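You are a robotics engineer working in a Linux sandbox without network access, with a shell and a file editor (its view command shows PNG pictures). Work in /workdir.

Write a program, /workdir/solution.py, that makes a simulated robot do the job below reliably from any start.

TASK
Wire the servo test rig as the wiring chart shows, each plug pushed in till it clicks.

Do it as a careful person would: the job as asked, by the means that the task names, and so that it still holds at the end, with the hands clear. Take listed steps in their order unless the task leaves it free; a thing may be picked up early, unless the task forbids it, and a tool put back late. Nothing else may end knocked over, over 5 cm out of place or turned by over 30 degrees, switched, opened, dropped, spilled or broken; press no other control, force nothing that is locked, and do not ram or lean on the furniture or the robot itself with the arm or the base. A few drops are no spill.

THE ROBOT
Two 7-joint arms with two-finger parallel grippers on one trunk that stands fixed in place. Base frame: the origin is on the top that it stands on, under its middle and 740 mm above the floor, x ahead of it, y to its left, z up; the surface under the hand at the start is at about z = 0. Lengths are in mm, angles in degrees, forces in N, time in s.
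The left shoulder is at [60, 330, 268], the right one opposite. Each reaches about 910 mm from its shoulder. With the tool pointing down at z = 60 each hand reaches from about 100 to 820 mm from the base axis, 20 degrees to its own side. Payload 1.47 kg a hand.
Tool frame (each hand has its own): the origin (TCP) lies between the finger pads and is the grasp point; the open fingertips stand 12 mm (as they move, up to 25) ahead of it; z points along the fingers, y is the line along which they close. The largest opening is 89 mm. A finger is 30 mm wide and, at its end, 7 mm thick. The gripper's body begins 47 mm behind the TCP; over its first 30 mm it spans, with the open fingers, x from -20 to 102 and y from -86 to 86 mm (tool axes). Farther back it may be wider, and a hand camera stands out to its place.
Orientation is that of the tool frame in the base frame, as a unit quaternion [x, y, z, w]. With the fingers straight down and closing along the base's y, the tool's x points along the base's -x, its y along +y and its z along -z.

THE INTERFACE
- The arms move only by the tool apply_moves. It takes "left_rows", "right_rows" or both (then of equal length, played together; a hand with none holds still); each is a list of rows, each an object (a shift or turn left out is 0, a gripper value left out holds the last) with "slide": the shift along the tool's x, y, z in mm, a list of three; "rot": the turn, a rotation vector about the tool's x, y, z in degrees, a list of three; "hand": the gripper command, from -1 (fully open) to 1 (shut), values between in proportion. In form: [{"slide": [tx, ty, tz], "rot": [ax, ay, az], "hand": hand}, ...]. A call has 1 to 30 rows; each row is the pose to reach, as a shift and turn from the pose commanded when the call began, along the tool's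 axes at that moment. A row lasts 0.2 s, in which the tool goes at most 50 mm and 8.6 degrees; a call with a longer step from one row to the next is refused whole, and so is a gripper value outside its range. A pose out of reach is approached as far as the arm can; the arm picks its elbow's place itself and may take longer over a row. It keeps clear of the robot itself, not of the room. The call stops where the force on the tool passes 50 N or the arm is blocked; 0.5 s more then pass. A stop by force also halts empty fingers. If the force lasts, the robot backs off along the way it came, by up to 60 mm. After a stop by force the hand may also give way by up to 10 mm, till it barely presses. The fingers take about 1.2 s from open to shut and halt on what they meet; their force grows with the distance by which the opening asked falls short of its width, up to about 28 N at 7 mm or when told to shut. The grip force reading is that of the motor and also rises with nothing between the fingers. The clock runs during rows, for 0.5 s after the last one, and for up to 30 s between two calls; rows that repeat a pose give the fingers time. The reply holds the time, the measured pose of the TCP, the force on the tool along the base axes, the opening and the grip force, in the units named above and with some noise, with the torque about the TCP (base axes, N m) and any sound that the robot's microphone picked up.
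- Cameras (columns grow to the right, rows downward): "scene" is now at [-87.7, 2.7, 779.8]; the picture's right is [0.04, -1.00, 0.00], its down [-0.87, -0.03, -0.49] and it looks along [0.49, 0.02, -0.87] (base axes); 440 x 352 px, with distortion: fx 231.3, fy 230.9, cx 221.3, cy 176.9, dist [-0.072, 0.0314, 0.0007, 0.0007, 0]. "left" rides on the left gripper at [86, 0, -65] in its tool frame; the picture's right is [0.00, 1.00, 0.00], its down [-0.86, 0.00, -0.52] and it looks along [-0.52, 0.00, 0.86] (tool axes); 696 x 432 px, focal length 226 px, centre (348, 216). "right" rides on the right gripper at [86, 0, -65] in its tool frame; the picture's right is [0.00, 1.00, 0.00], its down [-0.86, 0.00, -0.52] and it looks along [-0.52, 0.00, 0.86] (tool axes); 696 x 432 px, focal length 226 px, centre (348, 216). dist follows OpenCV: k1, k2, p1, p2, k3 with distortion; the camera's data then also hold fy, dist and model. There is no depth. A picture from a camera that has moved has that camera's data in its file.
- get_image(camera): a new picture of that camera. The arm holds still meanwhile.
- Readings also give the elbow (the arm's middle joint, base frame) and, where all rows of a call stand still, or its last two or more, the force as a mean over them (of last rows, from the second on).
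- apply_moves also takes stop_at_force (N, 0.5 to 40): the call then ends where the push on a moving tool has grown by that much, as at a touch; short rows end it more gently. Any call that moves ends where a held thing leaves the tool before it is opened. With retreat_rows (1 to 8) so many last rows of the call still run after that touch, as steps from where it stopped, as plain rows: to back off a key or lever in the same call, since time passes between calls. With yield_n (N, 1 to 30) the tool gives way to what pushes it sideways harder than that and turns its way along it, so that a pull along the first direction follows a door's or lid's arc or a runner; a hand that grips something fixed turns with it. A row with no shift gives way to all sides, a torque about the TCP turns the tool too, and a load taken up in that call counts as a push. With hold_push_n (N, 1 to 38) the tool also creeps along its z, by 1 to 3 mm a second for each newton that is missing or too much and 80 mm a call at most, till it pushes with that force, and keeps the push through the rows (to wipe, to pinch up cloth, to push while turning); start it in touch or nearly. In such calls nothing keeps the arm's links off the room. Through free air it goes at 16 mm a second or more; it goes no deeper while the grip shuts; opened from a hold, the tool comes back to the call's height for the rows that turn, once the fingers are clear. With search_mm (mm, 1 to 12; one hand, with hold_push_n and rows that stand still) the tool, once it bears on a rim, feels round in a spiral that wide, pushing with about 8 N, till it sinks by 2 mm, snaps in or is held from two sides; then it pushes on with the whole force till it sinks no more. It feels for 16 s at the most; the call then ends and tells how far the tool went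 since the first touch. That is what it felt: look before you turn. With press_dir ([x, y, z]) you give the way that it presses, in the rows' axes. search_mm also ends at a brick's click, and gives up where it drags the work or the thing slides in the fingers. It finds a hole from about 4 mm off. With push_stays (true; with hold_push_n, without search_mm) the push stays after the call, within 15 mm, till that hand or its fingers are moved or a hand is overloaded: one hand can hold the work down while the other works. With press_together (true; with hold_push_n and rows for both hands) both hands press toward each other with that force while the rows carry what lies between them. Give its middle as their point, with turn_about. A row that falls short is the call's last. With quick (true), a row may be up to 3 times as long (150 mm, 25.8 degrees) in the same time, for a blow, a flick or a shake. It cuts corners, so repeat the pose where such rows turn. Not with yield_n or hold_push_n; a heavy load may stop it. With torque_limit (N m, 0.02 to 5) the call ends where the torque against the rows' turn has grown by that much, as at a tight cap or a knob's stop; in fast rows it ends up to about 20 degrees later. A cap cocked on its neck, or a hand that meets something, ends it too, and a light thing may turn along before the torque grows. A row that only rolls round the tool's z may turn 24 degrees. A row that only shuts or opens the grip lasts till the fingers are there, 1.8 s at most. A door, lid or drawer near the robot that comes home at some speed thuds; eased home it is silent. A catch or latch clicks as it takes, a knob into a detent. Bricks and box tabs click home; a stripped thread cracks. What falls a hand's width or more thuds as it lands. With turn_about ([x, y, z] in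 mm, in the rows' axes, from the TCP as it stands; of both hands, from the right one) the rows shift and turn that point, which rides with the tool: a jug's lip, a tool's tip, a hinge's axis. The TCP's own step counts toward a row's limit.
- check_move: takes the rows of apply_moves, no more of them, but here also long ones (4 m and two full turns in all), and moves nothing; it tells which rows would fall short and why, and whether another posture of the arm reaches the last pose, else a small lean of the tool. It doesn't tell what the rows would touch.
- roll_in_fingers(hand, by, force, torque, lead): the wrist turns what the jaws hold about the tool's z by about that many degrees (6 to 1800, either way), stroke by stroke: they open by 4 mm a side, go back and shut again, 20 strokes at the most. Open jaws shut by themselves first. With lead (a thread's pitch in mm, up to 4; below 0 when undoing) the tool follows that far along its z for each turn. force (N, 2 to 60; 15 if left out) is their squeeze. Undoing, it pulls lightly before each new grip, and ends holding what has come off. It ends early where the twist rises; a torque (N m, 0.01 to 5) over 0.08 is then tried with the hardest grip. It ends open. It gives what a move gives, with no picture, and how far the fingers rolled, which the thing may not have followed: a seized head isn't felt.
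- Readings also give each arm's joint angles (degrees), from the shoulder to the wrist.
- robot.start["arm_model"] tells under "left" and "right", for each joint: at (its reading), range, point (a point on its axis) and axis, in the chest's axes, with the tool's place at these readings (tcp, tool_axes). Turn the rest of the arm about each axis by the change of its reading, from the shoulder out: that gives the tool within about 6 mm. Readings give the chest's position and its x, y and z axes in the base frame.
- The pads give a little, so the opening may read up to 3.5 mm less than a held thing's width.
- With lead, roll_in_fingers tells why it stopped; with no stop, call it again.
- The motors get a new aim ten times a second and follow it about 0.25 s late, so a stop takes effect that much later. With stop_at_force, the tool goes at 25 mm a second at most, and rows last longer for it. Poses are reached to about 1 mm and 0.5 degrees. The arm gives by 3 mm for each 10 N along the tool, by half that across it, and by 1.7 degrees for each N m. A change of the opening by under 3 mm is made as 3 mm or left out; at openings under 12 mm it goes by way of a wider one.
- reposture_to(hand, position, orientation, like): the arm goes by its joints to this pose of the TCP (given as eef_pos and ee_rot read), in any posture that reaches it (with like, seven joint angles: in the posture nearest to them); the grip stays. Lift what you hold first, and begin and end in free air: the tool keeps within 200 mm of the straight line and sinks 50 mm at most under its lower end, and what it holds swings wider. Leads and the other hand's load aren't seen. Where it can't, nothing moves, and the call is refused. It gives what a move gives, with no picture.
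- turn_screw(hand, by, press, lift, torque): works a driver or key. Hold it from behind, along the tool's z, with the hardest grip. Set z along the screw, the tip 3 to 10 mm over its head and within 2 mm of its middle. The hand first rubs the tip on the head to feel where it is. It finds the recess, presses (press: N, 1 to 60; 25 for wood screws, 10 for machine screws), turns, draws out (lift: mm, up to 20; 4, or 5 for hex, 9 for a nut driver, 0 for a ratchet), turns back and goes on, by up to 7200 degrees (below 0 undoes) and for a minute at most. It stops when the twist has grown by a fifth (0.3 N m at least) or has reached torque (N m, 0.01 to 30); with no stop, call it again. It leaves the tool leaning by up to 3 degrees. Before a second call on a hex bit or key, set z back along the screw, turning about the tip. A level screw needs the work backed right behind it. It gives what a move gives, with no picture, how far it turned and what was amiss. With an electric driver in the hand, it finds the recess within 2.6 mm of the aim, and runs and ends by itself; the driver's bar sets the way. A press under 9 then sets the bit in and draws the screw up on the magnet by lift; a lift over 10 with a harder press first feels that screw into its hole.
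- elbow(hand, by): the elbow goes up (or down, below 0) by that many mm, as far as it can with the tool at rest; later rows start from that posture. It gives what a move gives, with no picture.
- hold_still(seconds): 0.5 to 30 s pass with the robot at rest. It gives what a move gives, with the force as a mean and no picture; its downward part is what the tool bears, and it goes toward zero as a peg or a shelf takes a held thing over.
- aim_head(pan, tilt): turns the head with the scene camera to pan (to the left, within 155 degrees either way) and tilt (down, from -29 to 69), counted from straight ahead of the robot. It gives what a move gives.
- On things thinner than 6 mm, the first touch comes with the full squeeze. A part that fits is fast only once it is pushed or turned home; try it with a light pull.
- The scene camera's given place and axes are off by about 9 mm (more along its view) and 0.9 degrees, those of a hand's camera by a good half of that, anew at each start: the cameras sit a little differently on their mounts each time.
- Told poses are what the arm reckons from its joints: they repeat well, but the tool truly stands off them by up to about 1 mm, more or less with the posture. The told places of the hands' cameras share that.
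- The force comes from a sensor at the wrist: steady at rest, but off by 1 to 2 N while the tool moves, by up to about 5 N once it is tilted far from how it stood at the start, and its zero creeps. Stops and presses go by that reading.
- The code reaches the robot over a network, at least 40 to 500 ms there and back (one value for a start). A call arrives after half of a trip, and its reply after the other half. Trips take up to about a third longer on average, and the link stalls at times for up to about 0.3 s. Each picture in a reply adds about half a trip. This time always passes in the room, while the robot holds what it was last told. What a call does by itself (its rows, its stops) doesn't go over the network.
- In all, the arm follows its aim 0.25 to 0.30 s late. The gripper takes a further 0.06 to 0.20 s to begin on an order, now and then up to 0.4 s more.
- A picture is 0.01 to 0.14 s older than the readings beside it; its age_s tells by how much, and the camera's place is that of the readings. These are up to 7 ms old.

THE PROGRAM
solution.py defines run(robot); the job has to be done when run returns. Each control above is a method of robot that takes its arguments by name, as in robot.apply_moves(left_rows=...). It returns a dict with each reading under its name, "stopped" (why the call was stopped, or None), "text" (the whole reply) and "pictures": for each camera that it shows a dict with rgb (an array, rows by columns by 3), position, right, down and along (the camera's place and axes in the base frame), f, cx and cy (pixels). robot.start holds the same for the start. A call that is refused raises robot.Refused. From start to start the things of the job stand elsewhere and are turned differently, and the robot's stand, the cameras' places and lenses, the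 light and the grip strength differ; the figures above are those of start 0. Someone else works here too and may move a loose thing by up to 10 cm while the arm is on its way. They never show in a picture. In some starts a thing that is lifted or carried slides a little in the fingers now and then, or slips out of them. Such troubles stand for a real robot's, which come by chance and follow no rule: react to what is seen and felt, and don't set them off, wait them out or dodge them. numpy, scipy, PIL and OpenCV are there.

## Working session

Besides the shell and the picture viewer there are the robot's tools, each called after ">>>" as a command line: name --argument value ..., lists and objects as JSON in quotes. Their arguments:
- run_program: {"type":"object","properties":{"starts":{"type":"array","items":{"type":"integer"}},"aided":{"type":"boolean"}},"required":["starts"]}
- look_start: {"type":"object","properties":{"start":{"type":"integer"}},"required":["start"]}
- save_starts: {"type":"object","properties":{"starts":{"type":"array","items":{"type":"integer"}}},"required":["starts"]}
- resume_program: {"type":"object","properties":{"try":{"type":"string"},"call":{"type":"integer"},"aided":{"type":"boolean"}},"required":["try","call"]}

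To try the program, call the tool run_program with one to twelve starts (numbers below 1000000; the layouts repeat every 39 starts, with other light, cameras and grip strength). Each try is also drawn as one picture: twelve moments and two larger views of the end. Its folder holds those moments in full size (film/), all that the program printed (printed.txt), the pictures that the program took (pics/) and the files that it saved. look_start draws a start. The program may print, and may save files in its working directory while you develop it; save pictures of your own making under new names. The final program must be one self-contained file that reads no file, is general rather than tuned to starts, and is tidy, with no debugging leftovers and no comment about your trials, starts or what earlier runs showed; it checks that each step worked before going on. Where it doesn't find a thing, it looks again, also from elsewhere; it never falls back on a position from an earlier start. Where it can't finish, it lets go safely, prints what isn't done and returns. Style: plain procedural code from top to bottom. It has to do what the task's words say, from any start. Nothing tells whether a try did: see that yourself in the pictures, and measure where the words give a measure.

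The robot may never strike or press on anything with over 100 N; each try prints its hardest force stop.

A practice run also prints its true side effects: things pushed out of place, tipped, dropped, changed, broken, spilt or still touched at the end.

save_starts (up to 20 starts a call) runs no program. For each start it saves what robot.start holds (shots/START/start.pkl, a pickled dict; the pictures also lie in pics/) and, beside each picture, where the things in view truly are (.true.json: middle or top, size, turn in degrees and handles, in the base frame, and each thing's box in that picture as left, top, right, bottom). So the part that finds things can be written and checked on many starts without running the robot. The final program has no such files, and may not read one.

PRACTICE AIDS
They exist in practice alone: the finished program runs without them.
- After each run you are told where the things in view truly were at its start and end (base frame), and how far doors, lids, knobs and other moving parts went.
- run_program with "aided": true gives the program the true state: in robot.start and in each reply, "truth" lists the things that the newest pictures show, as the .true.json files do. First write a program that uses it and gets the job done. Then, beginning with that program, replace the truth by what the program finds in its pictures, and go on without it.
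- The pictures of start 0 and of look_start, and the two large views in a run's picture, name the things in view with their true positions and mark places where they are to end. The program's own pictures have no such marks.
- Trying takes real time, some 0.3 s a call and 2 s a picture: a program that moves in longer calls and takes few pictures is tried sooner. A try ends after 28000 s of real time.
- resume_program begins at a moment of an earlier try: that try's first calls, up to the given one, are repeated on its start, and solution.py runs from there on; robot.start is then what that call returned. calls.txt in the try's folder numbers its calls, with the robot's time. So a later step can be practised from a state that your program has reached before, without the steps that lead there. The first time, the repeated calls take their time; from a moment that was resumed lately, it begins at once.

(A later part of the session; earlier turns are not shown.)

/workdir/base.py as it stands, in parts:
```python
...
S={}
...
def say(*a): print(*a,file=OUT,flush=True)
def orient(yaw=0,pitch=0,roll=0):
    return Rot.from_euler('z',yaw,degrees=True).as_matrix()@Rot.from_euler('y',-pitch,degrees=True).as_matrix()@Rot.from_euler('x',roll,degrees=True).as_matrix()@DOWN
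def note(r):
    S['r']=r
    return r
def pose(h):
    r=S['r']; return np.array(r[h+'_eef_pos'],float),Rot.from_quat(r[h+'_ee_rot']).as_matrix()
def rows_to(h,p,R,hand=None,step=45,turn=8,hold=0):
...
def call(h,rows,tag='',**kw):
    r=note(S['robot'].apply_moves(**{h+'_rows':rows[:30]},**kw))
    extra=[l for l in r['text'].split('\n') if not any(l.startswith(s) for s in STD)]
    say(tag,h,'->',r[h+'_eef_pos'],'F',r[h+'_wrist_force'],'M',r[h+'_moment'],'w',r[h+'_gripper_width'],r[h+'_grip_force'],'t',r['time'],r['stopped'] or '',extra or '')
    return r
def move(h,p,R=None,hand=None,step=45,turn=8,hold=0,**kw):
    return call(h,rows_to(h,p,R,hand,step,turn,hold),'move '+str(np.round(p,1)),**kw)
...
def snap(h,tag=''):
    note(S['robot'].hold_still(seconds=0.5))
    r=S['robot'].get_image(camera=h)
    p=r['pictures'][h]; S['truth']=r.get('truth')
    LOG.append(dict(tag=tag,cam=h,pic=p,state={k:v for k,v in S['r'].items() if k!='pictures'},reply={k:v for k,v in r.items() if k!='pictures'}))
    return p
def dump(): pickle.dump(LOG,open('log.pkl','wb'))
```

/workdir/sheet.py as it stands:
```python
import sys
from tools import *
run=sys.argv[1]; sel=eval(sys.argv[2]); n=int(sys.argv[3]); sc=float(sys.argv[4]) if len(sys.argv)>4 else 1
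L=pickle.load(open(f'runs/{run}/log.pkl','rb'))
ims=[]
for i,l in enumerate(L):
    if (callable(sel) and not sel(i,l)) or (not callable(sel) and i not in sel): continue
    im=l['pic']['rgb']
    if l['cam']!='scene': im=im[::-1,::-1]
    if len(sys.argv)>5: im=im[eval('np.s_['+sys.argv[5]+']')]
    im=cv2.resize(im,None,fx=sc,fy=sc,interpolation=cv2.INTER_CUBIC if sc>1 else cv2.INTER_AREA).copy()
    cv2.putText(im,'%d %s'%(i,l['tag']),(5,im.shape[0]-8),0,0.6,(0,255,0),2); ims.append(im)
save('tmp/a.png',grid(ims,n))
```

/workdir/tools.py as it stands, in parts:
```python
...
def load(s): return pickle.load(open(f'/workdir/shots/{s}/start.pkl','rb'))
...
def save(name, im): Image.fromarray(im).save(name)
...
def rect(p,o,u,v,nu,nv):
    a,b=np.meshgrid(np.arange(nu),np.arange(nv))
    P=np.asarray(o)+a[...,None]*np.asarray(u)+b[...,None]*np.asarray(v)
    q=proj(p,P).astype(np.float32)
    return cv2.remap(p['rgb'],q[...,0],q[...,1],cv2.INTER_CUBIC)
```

View /workdir/tmp/a.png

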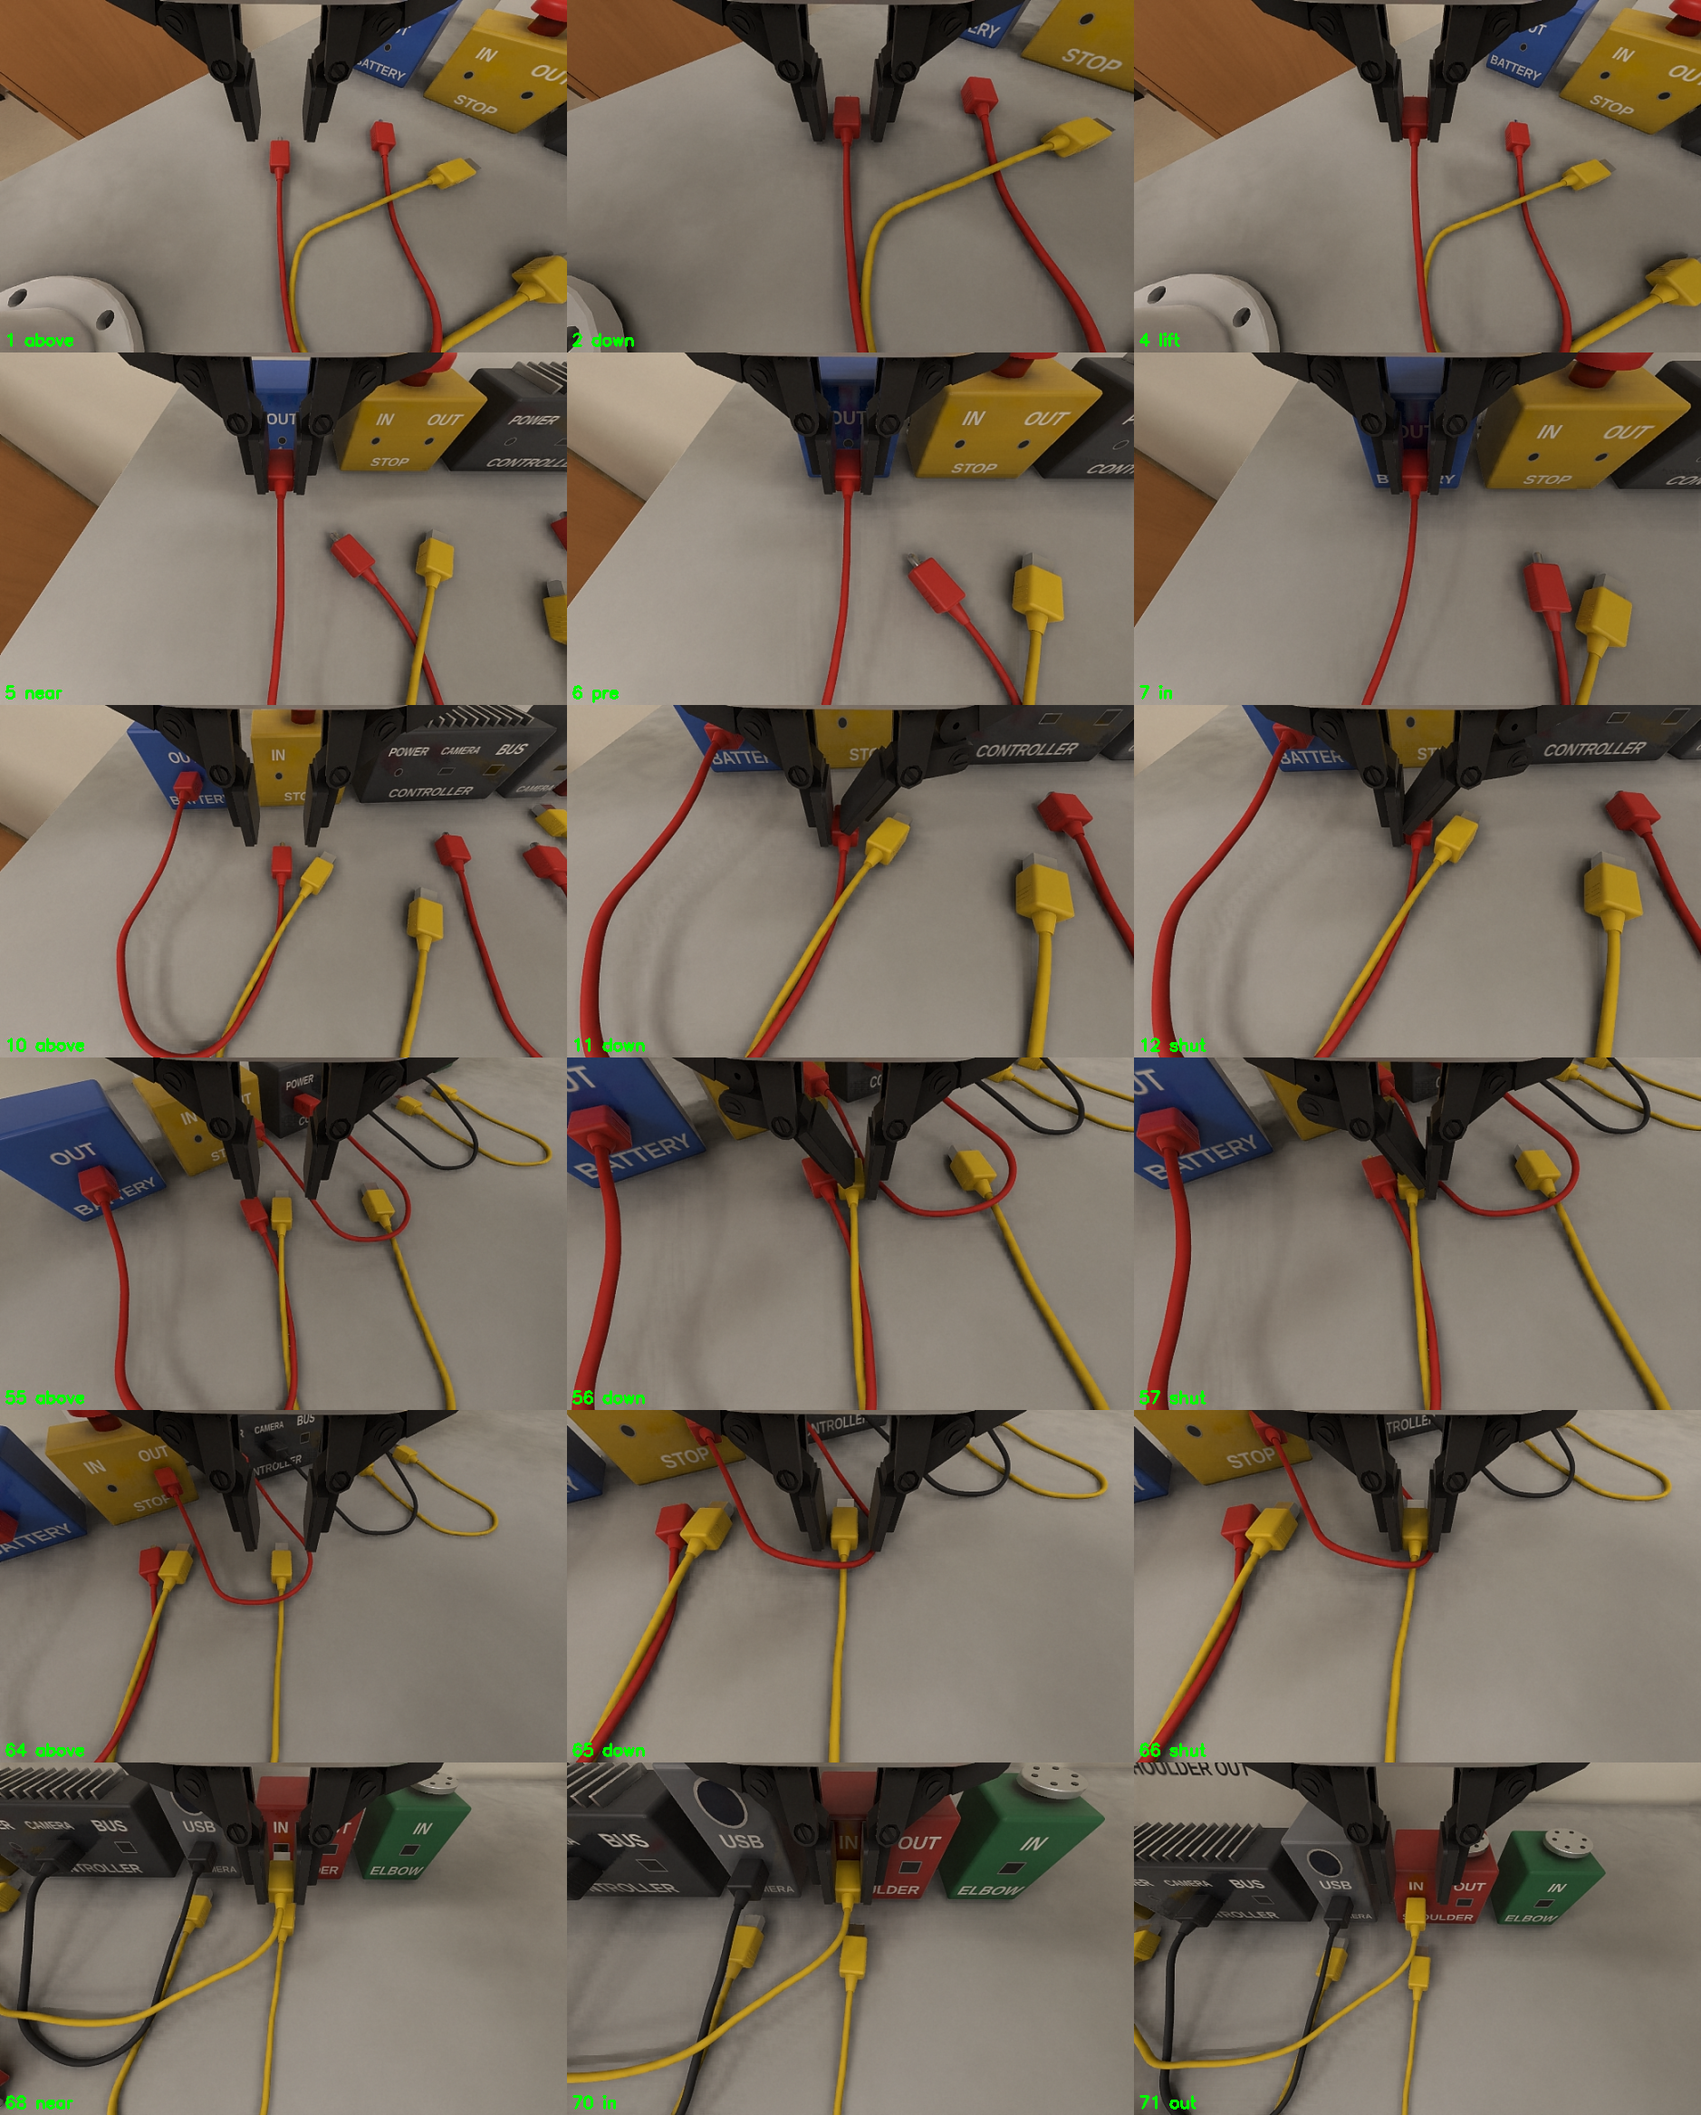

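```bash
cd /workdir; cat > exc.py <<'E'
SY=[278,194,146,73,23,-27,-101,-168,-212,-285]
FRONT={'p':13.7,'b':11.5,'c':14}; NOSE={'p':10.5,'b':14,'c':9.5}
def opening(w): return 1-w/44.5
def plugs(tag=''):
    snap('scene',tag)
    T=[t for t in S['truth'] if 'plug' in t['name']]
    say('=====',tag,len(T),' '.join('%s(%d,%d,%d|%d,%d)'%(t['name'][0],*t['centre'],t['yaw']+90,t['tilt']) for t in T))
    return T
def grab(h,t):
    k=t['name'][0]; yaw=(t['yaw']+90+180)%360-180
    u=np.array([np.cos(np.radians(yaw)),np.sin(np.radians(yaw)),0])
    g=np.array(t['centre'])+u*(FRONT[k]-18); g[2]=25.5
    move(h,[g[0],g[1],110],orient(yaw),hand=opening(26))
    move(h,g,orient(yaw),step=20,hold=2)
    call(h,[{'hand':1}],'shut')
    return g,yaw
def insert(h,k,y,push=22):
    tgt=np.array([442-18-NOSE[k],y,36+18.5])
    move(h,tgt+[-30,0,15],orient(),step=30,hold=1)
    move(h,tgt+[-3,0,0],orient(),step=15,hold=2)
    call(h,[{}]*5,'search',hold_push_n=push,search_mm=4,press_dir=[-1,0,0]); snap(h,'in')
def release(h):
    call(h,[{'hand':opening(26)}],'open')
    p,R=pose(h); move(h,p+[-3,0,70],R)
def cable(h,p,yaw):
    move(h,[p[0],p[1],110],orient(yaw),hand=opening(20))
    move(h,[p[0],p[1],25],orient(yaw),step=20,hold=2); snap(h,'cable')
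    call(h,[{'hand':1}],'shut'); snap(h,'cable')
def apex(a,b):
    yaw=(a['yaw']+b['yaw'])/2+90
    u=np.array([np.cos(np.radians(yaw)),np.sin(np.radians(yaw)),0])
    return (np.array(a['centre'])+b['centre'])/2-u*150,yaw
E
cat > ex4.py <<'E'
def run(robot):
    S['robot']=robot; note(robot.start)
    park={'left':[300,400,220],'right':[300,-420,220]}
    for h in park: move(h,park[h],orient(),hold=2)
    try:
        T=plugs('start')
        # side view from the left hand
        move('left',[260,300,230],orient(-90,55))
        g,yaw=grab('right',T[4])
        for z in (80,160,240,320,420):
            move('right',[g[0],g[1]-20,z],orient(yaw),step=25); snap('left','hang%d'%z)
        move('right',[330,-120,420],orient(0),step=25); snap('left','hang'); snap('right','hang')
        move('right',[260,-330,420],orient(0),step=25)
        move('right',[260,-330,340],orient(0),step=15); snap('left','lay')
        move('right',[330,-230,220],orient(0),step=15); snap('left','lay')
        move('right',[380,-101,90],orient(0),step=15); snap('left','lay')
        insert('right','c',-101)
        p,R=pose('right')
        for k in range(12):
            call('right',[{'slide':[1.2,0,0]}]*3,'pull')
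        insert('right','c',-101,12)
        release('right'); move('right',park['right'],orient()); move('left',park['left'],orient())
        T=plugs('laid')
        # apex drag
        p,yaw=apex(T[2],T[3])
        cable('left',p,yaw-90)
        move('left',[p[0]-110,p[1]-40,30],orient(yaw-90),step=15); T=plugs('dragged')
        move('right',[230,-200,200],orient(90,50))
        for z in (100,170,240):
            move('left',[p[0]-60,p[1]-40,z],orient(yaw-90),step=15); snap('right','apex%d'%z)
        move('left',[300,120,240],orient(yaw-90),step=15); snap('right','apex')
        move('left',[270,120,180],orient(yaw-90),step=15); snap('right','apex')
        move('left',[150,120,30],orient(yaw-90),step=15); snap('right','apex')
        release('left'); move('left',park['left'],orient()); move('right',park['right'],orient())
        T=plugs('relaid')
    finally:
      dump()
E
cat base.py exc.py ex4.py > solution.py
```

```text
(no output)
```

>>> run_program --starts '[2]' --aided true

```text
start 2: the program ran to its end; ended at 156 s after 101 calls; force stops 0; side effects: none; picture: runs/007_start2/film.png
truly, at the start (base frame, mm): power lead middle [240.0, -11.0, 3.0]; power plug middle [328.0, 49.0, 7.0], turned -78.0 degrees; power plug middle [345.0, -29.0, 7.0], turned -78.0 degrees; bus lead middle [292.0, 137.0, 3.0]; bus plug middle [393.0, 177.0, 7.0], turned -90.0 degrees; bus plug middle [392.0, 97.0, 7.0], turned -90.0 degrees; camera lead middle [254.0, -287.0, 3.0]; camera plug middle [355.0, -251.0, 7.0], turned -92.0 degrees; camera plug middle [351.0, -331.0, 7.0], turned -92.0 degrees; power lead middle [274.0, 333.0, 3.0]; power plug middle [381.0, 330.0, 7.0], turned -114.0 degrees; power plug middle [349.0,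 257.0, 7.0], turned -114.0 degrees; bus lead middle [288.0, -140.0, 3.0]; bus plug middle [389.0, -100.0, 7.0], turned -91.0 degrees; bus plug middle [389.0, -180.0, 7.0], turned -91.0 degrees; wiring chart middle [625.0, 0.0, 133.0], turned -90.0 degrees
truly, at the end (base frame, mm): power lead middle [240.0, -11.0, 3.0]; power plug middle [328.0, 49.0, 7.0], turned -78.0 degrees; power plug middle [345.0, -29.0, 7.0], turned -78.0 degrees; bus lead middle [210.0, 129.0, 3.0]; bus plug middle [302.0, 165.0, 7.0], turned -93.0 degrees; bus plug middle [318.0, 111.0, 7.0], turned -81.0 degrees; camera lead middle [285.0, -151.0, 13.0]; camera plug middle [427.0, -101.0, 37.0], turned -89.0 degrees; camera plug middle [241.0, -299.0, 7.0], turned 179.0 degrees; power lead middle [274.0, 333.0, 3.0]; power plug middle [381.0, 330.0, 7.0], turned -114.0 degrees; power plug middle [349.0, 257.0, 7.0], turned -114.0 degrees; bus lead middle [288.0, -140.0, 3.0]; bus plug middle [389.0, -100.0, 7.0], turned -91.0 degrees; bus plug middle [389.0, -180.0, 7.0], turned -91.0 degrees; spare wheel middle [360.0, -770.0, 13.0], turned 40.0 degrees
```

```bash
cd /workdir; grep -E "=====|search|shut|stopped|pull|reach" runs/007_start2/log.txt | sed 's/the commanded pose is now the measured one//g' | cut -c1-290; python3 sheet.py 007_start2 "lambda i,l: i>0" 5 0.55
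```

```text
===== start 10 p(328,49,7|12,90) p(345,-29,7|12,90) b(393,177,7|0,90) b(392,97,7|0,90) c(355,-251,7|-2,90) c(351,-331,7|-2,90) p(381,330,7|-24,90) p(349,257,7|-24,90) b(389,-100,7|-1,90) b(389,-180,7|-1,90)
move [260 300 230] left -> [282.8, 354.4, 225.7] F [0.5, 1.3, 0.3] M [-0.16, 0.08, -0.07] w 88.9 0.1 t 9.0  ['left hand out of reach, approached as far as the arm can: row 7 (row 7: joint 2, 7 at its end (1 is at the shoulder); short by 9.0 mm and 10.0 degrees)']
shut right -> [352.2, -250.7, 26.2] F [0.0, 0.3, 0.3] M [-0.03, -0.01, 0.0] w 17.1 28.3 t 14.5  
search right -> [426.4, -101.3, 56.0] F [-0.4, 0.3, 0.0] M [0.01, -0.01, -0.02] w 16.7 27.6 t 62.7 stopped in row 5 (right hand): it sank and bears again, or is held from two sides;  ['the right tool went since the first touch: [7.1, -0.4, 0.7]', 'heard: snap', 'stopped in row 5 (right han
pull right -> [426.4, -101.3, 55.9] F [2.7, 0.6, -1.0] M [0.0, -0.02, -0.01] w 16.7 28.1 t 66.0  
pull right -> [426.3, -101.3, 55.9] F [4.8, 0.9, -2.1] M [0.01, -0.04, 0.01] w 16.7 28.1 t 67.4  
pull right -> [426.3, -101.4, 55.9] F [7.0, 1.3, -3.1] M [0.0, -0.04, 0.03] w 16.7 28.1 t 68.8  
pull right -> [425.3, -101.1, 55.7] F [9.5, 1.4, -4.5] M [0.04, -0.05, 0.03] w 16.7 28.2 t 70.3  
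pull right -> [424.5, -101.1, 55.7] F [9.2, 1.2, -4.6] M [0.06, -0.08, 0.03] w 16.7 28.0 t 71.7  
pull right -> [423.8, -101.1, 55.8] F [9.3, 1.2, -4.5] M [0.05, -0.06, 0.03] w 16.7 28.1 t 73.2  
pull right -> [417.7, -101.0, 56.0] F [-0.5, 0.0, 1.0] M [0.04, 0.05, 0.01] w 16.7 28.0 t 74.6  ['heard: pop']
pull right -> [416.8, -101.2, 56.0] F [0.4, -0.3, -0.2] M [0.04, 0.07, 0.0] w 16.7 28.2 t 76.0  
pull right -> [415.7, -101.1, 55.6] F [0.4, -0.2, -0.3] M [0.04, 0.07, 0.0] w 16.7 27.8 t 77.5  
pull right -> [414.3, -101.5, 56.1] F [0.3, -0.2, 0.1] M [0.03, 0.04, 0.0] w 16.7 28.1 t 78.9  
pull right -> [413.4, -101.1, 55.9] F [0.4, -0.1, -0.1] M [0.01, 0.07, 0.0] w 16.7 28.2 t 80.4  
pull right -> [412.5, -101.4, 55.9] F [0.1, -0.2, -0.2] M [0.03, 0.03, 0.0] w 16.7 27.4 t 81.8  
search right -> [426.1, -101.4, 56.2] F [-1.3, -1.0, -0.4] M [0.05, -0.04, -0.04] w 16.7 27.4 t 93.8 stopped in row 5 (right hand): it sank and bears again, or is held from two sides;  ['the right tool went since the first touch: [6.7, -0.2, 1.3]', 'heard: snap', 'stopped in row 5 (right h
===== laid 10 p(328,49,7|12,90) p(345,-29,7|12,90) b(393,177,7|0,90) b(392,97,7|0,90) c(427,-101,37|1,86) c(241,-299,7|269,90) p(381,330,7|-24,90) p(349,257,7|-24,90) b(389,-100,7|-1,90) b(389,-180,7|-1,90)
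shut left -> [240.1, 136.6, 27.4] F [-4.6, 0.1, 8.6] M [-0.06, 0.13, -0.02] w 1.5 27.9 t 113.5  
===== dragged 10 p(328,49,7|12,90) p(345,-29,7|12,90) b(277,178,7|14,90) b(294,76,7|10,90) c(427,-101,37|1,86) c(241,-299,7|269,90) p(381,330,7|-24,90) p(349,257,7|-24,90) b(389,-100,7|-1,90) b(389,-180,7|-1,90)
move [ 230 -200  200] right -> [266.2, -310.5, 210.8] F [0.2, -0.2, 0.1] M [0.04, 0.04, 0.02] w 25.8 0.1 t 121.8  ['right hand out of reach, approached as far as the arm can: row 7 (row 7: joint 2, 7 at its end (1 is at the shoulder); short by 11.0 mm and 5.0 degrees)']
===== relaid 10 p(328,49,7|12,90) p(345,-29,7|12,90) b(302,165,7|-3,90) b(318,111,7|9,90) c(427,-101,37|1,86) c(241,-299,7|269,90) p(381,330,7|-24,90) p(349,257,7|-24,90) b(389,-100,7|-1,90) b(389,-180,7|-1,90)
```

View /workdir/tmp/a.png

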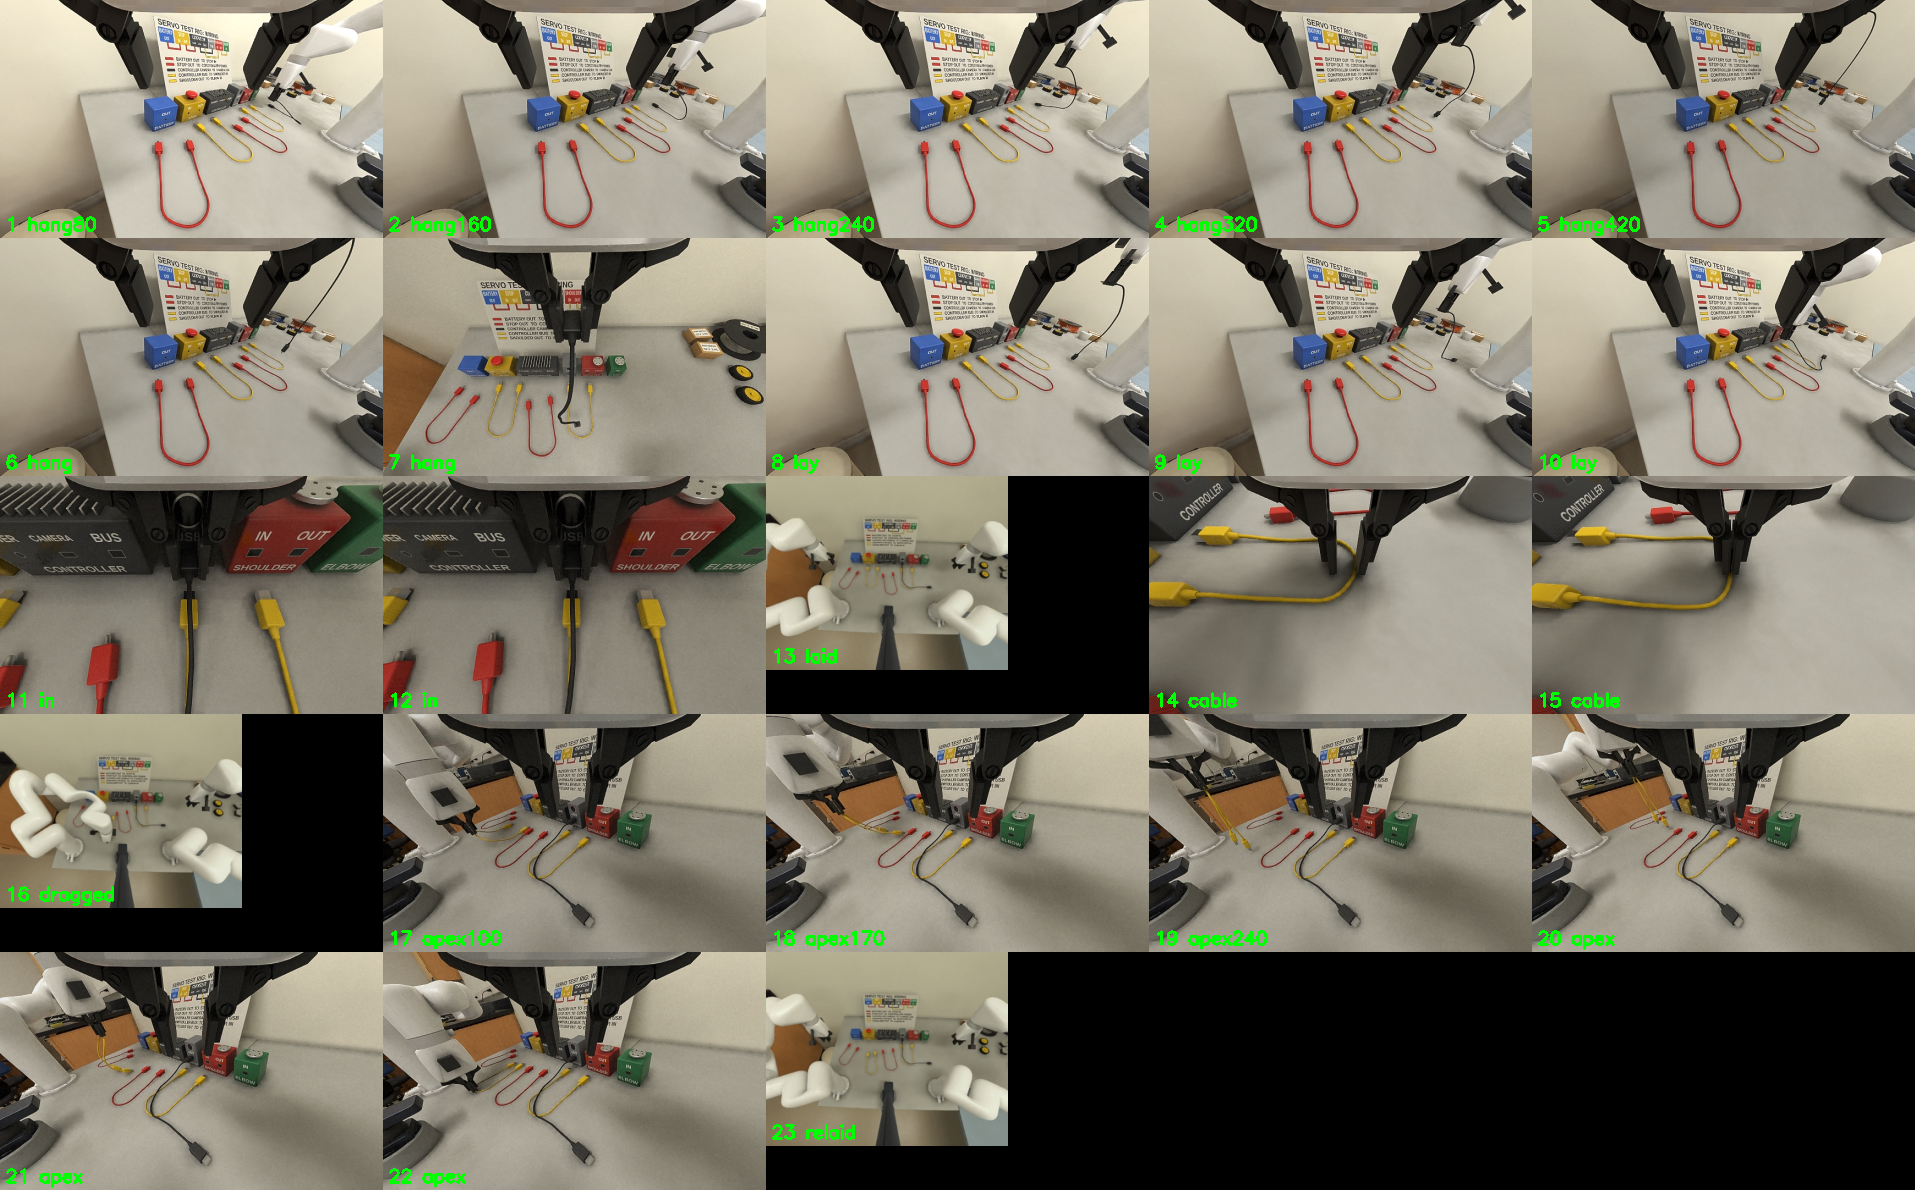

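```bash
cd /workdir; cat > tmp/k.py <<'E'
import sys; sys.path.insert(0,'/workdir')
from tools import *
from scipy.spatial.transform import Rotation as Rot
for run,step in (('005_start3',2),('006_start0',5)):
  L=pickle.load(open(f'runs/{run}/log.pkl','rb'))
  for l in [l for l in L if l['cam']!='scene'][::step]:
    h=l['cam']
    s=l['state']; R=Rot.from_quat(s[h+'_ee_rot']).as_matrix()
    print(h[0],np.round(s[h+'_eef_pos']).astype(int),int(np.degrees(np.arctan2(-R[1,0],-R[0,0]))),np.round(s[h+'_joint angles']).astype(int),np.round(s[h+'_elbow']).astype(int))
L=pickle.load(open(f'runs/005_start3/log.pkl','rb'))
p=[l for l in L if l['tag']=='open'][1]['pic']
A=rect(p,[700,100,0],[0,-1,0],[-1,0,0],1000,700)
p=[l for l in L if l['tag']=='clear'][0]['pic']
B=rect(p,[700,600,0],[0,-1,0],[-1,0,0],1500,900)
for im,y0 in ((A,100),(B,600)):
    for y in range(-900,700,100): cv2.line(im,(y0-y,0),(y0-y,900),(0,255,0)); cv2.putText(im,str(y),(y0-y,20),0,0.5,(255,0,0))
    for x in range(-100,700,100): cv2.line(im,(0,700-x),(1500,700-x),(0,255,0)); cv2.putText(im,str(x),(0,700-x),0,0.5,(255,0,0))
save('tmp/a.png',B)
E
python3 tmp/k.py
```

```text
l [370 128 301] 0 [  64  -24  -25  126  -10   76 -137] [ 47 407 555]
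l [350 247 170] 0 [  55  -37  -38  153  -25   60 -143] [  5 466 527]
l [330  -4 170] 0 [  76   -4  -25  131   -2   52 -127] [ 88 308 564]
l [400  76 109] 0 [ 67  -5 -28 150 -65  23 -83] [ 90 323 564]
l [400 236 110] 0 [ 53 -27 -46 165 -85  22 -97] [ 30 432 546]
l [390 136 110] 25 [ 70 -11 -34 151 -43  36 -84] [ 82 354 564]
l [391  56 111] -24 [  73   -6  -35  151  -28   16 -142] [ 93 327 564]
l [390 236 110] -25 [  55  -31  -52  166  -50   22 -157] [ 22 455 536]
l [394 155  60] 0 [  87    2  -59  148    4   31 -155] [107 294 560]
l [395  -4  60] 0 [  90   23  -45  126   25   40 -153] [ 98 183 524]
l [350 156 121] 0 [  84  -26  -54  151  -28   48 -127] [ 93 433 545]
l [330 327 220] 0 [  57  -59  -43  150  -36   82 -143] [-36 545 450]
l [330 326 220] 0 [  57  -59  -43  150  -36   82 -143] [-35 545 451]
r [ 350 -103  170] 0 [  60  -16  -22  143   -8   53 -136] [  59 -371  563]
r [400  -4 110] 0 [ 62   4 -14 140 -55  26 -84] [ 104 -275  557]
r [ 400 -164  110] 0 [ 52 -16 -29 160 -74  19 -89] [  58 -374  562]
r [ 390 -244  110] 24 [  58  -34  -57  166  -56   25 -155] [  21 -474  526]
r [390 -64 110] 24 [  84   -8  -47  152  -34   17 -138] [  98 -340  563]
r [ 390 -144  110] -25 [ 76 -14 -42 152 -46  37 -83] [  86 -368  562]
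r [ 395 -244   60] 0 [  92  -20  -82  152  -35   36 -140] [ 115 -421  546]
r [395 -84  59] 0 [ 148  -20 -113  138  -31   38 -121] [ 187 -353  536]
r [350  -4 120] 0 [ 147  -19  -97  132  -25   48 -113] [ 172 -340  544]
r [ 330 -334  220] 0 [  63  -66  -47  149  -42   88 -138] [ -20 -572  421]
r [ 330 -334  220] 0 [  63  -66  -47  150  -42   88 -139] [ -21 -573  419]
l [259 330  70] 39 [ 44 -69 -63 177 -62  70 -99] [-98 547 396]
l [410 328  54] 0 [  86  -56  -88  147  -69   63 -132] [ 96 574 434]
l [355 246  27] -4 [  95  -40  -90  157  -65   45 -123] [129 513 493]
l [426 248  92] 0 [  97  -40  -84  143  -52   56 -129] [136 507 495]
l [384 196  70] 0 [  96  -18  -77  151  -31   37 -135] [119 405 550]
l [346  18  26] -49 [ 160  -34 -114  135  -51   41 -146] [249 350 497]
l [425 123  55] 0 [ 142  -27 -112  134  -36   44 -124] [207 385 521]
r [ 287 -162   70] 24 [  55  -20  -21  165  -13   34 -158] [  45 -384  560]
r [ 315 -156   70] -71 [ 37 -13  -3 161  -1  32 -73] [  50 -341  565]
r [412 -52  55] 0 [  40   13   -1  133    0   34 -141] [ 150 -256  542]
l [341 222  30] -36 [  98  -45  -89  158  -68   50 -149] [142 527 476]
l [426  24  94] 0 [ 152  -38 -106  122  -45   55 -108] [251 376 491]
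l [ 381 -118   70] 0 [ 175  -67 -100  103  -69   76  -86] [336 301 375]
r [387 -41  26] -5 [  41   16    0  136    0   29 -132] [ 157 -245  536]
r [ 415 -162   57] 1 [  29    6   -4  141    2   38 -158] [ 136 -292  553]
r [ 386 -141   66] -9 [  36    0   -6  147    0   33 -140] [ 107 -302  561]
```

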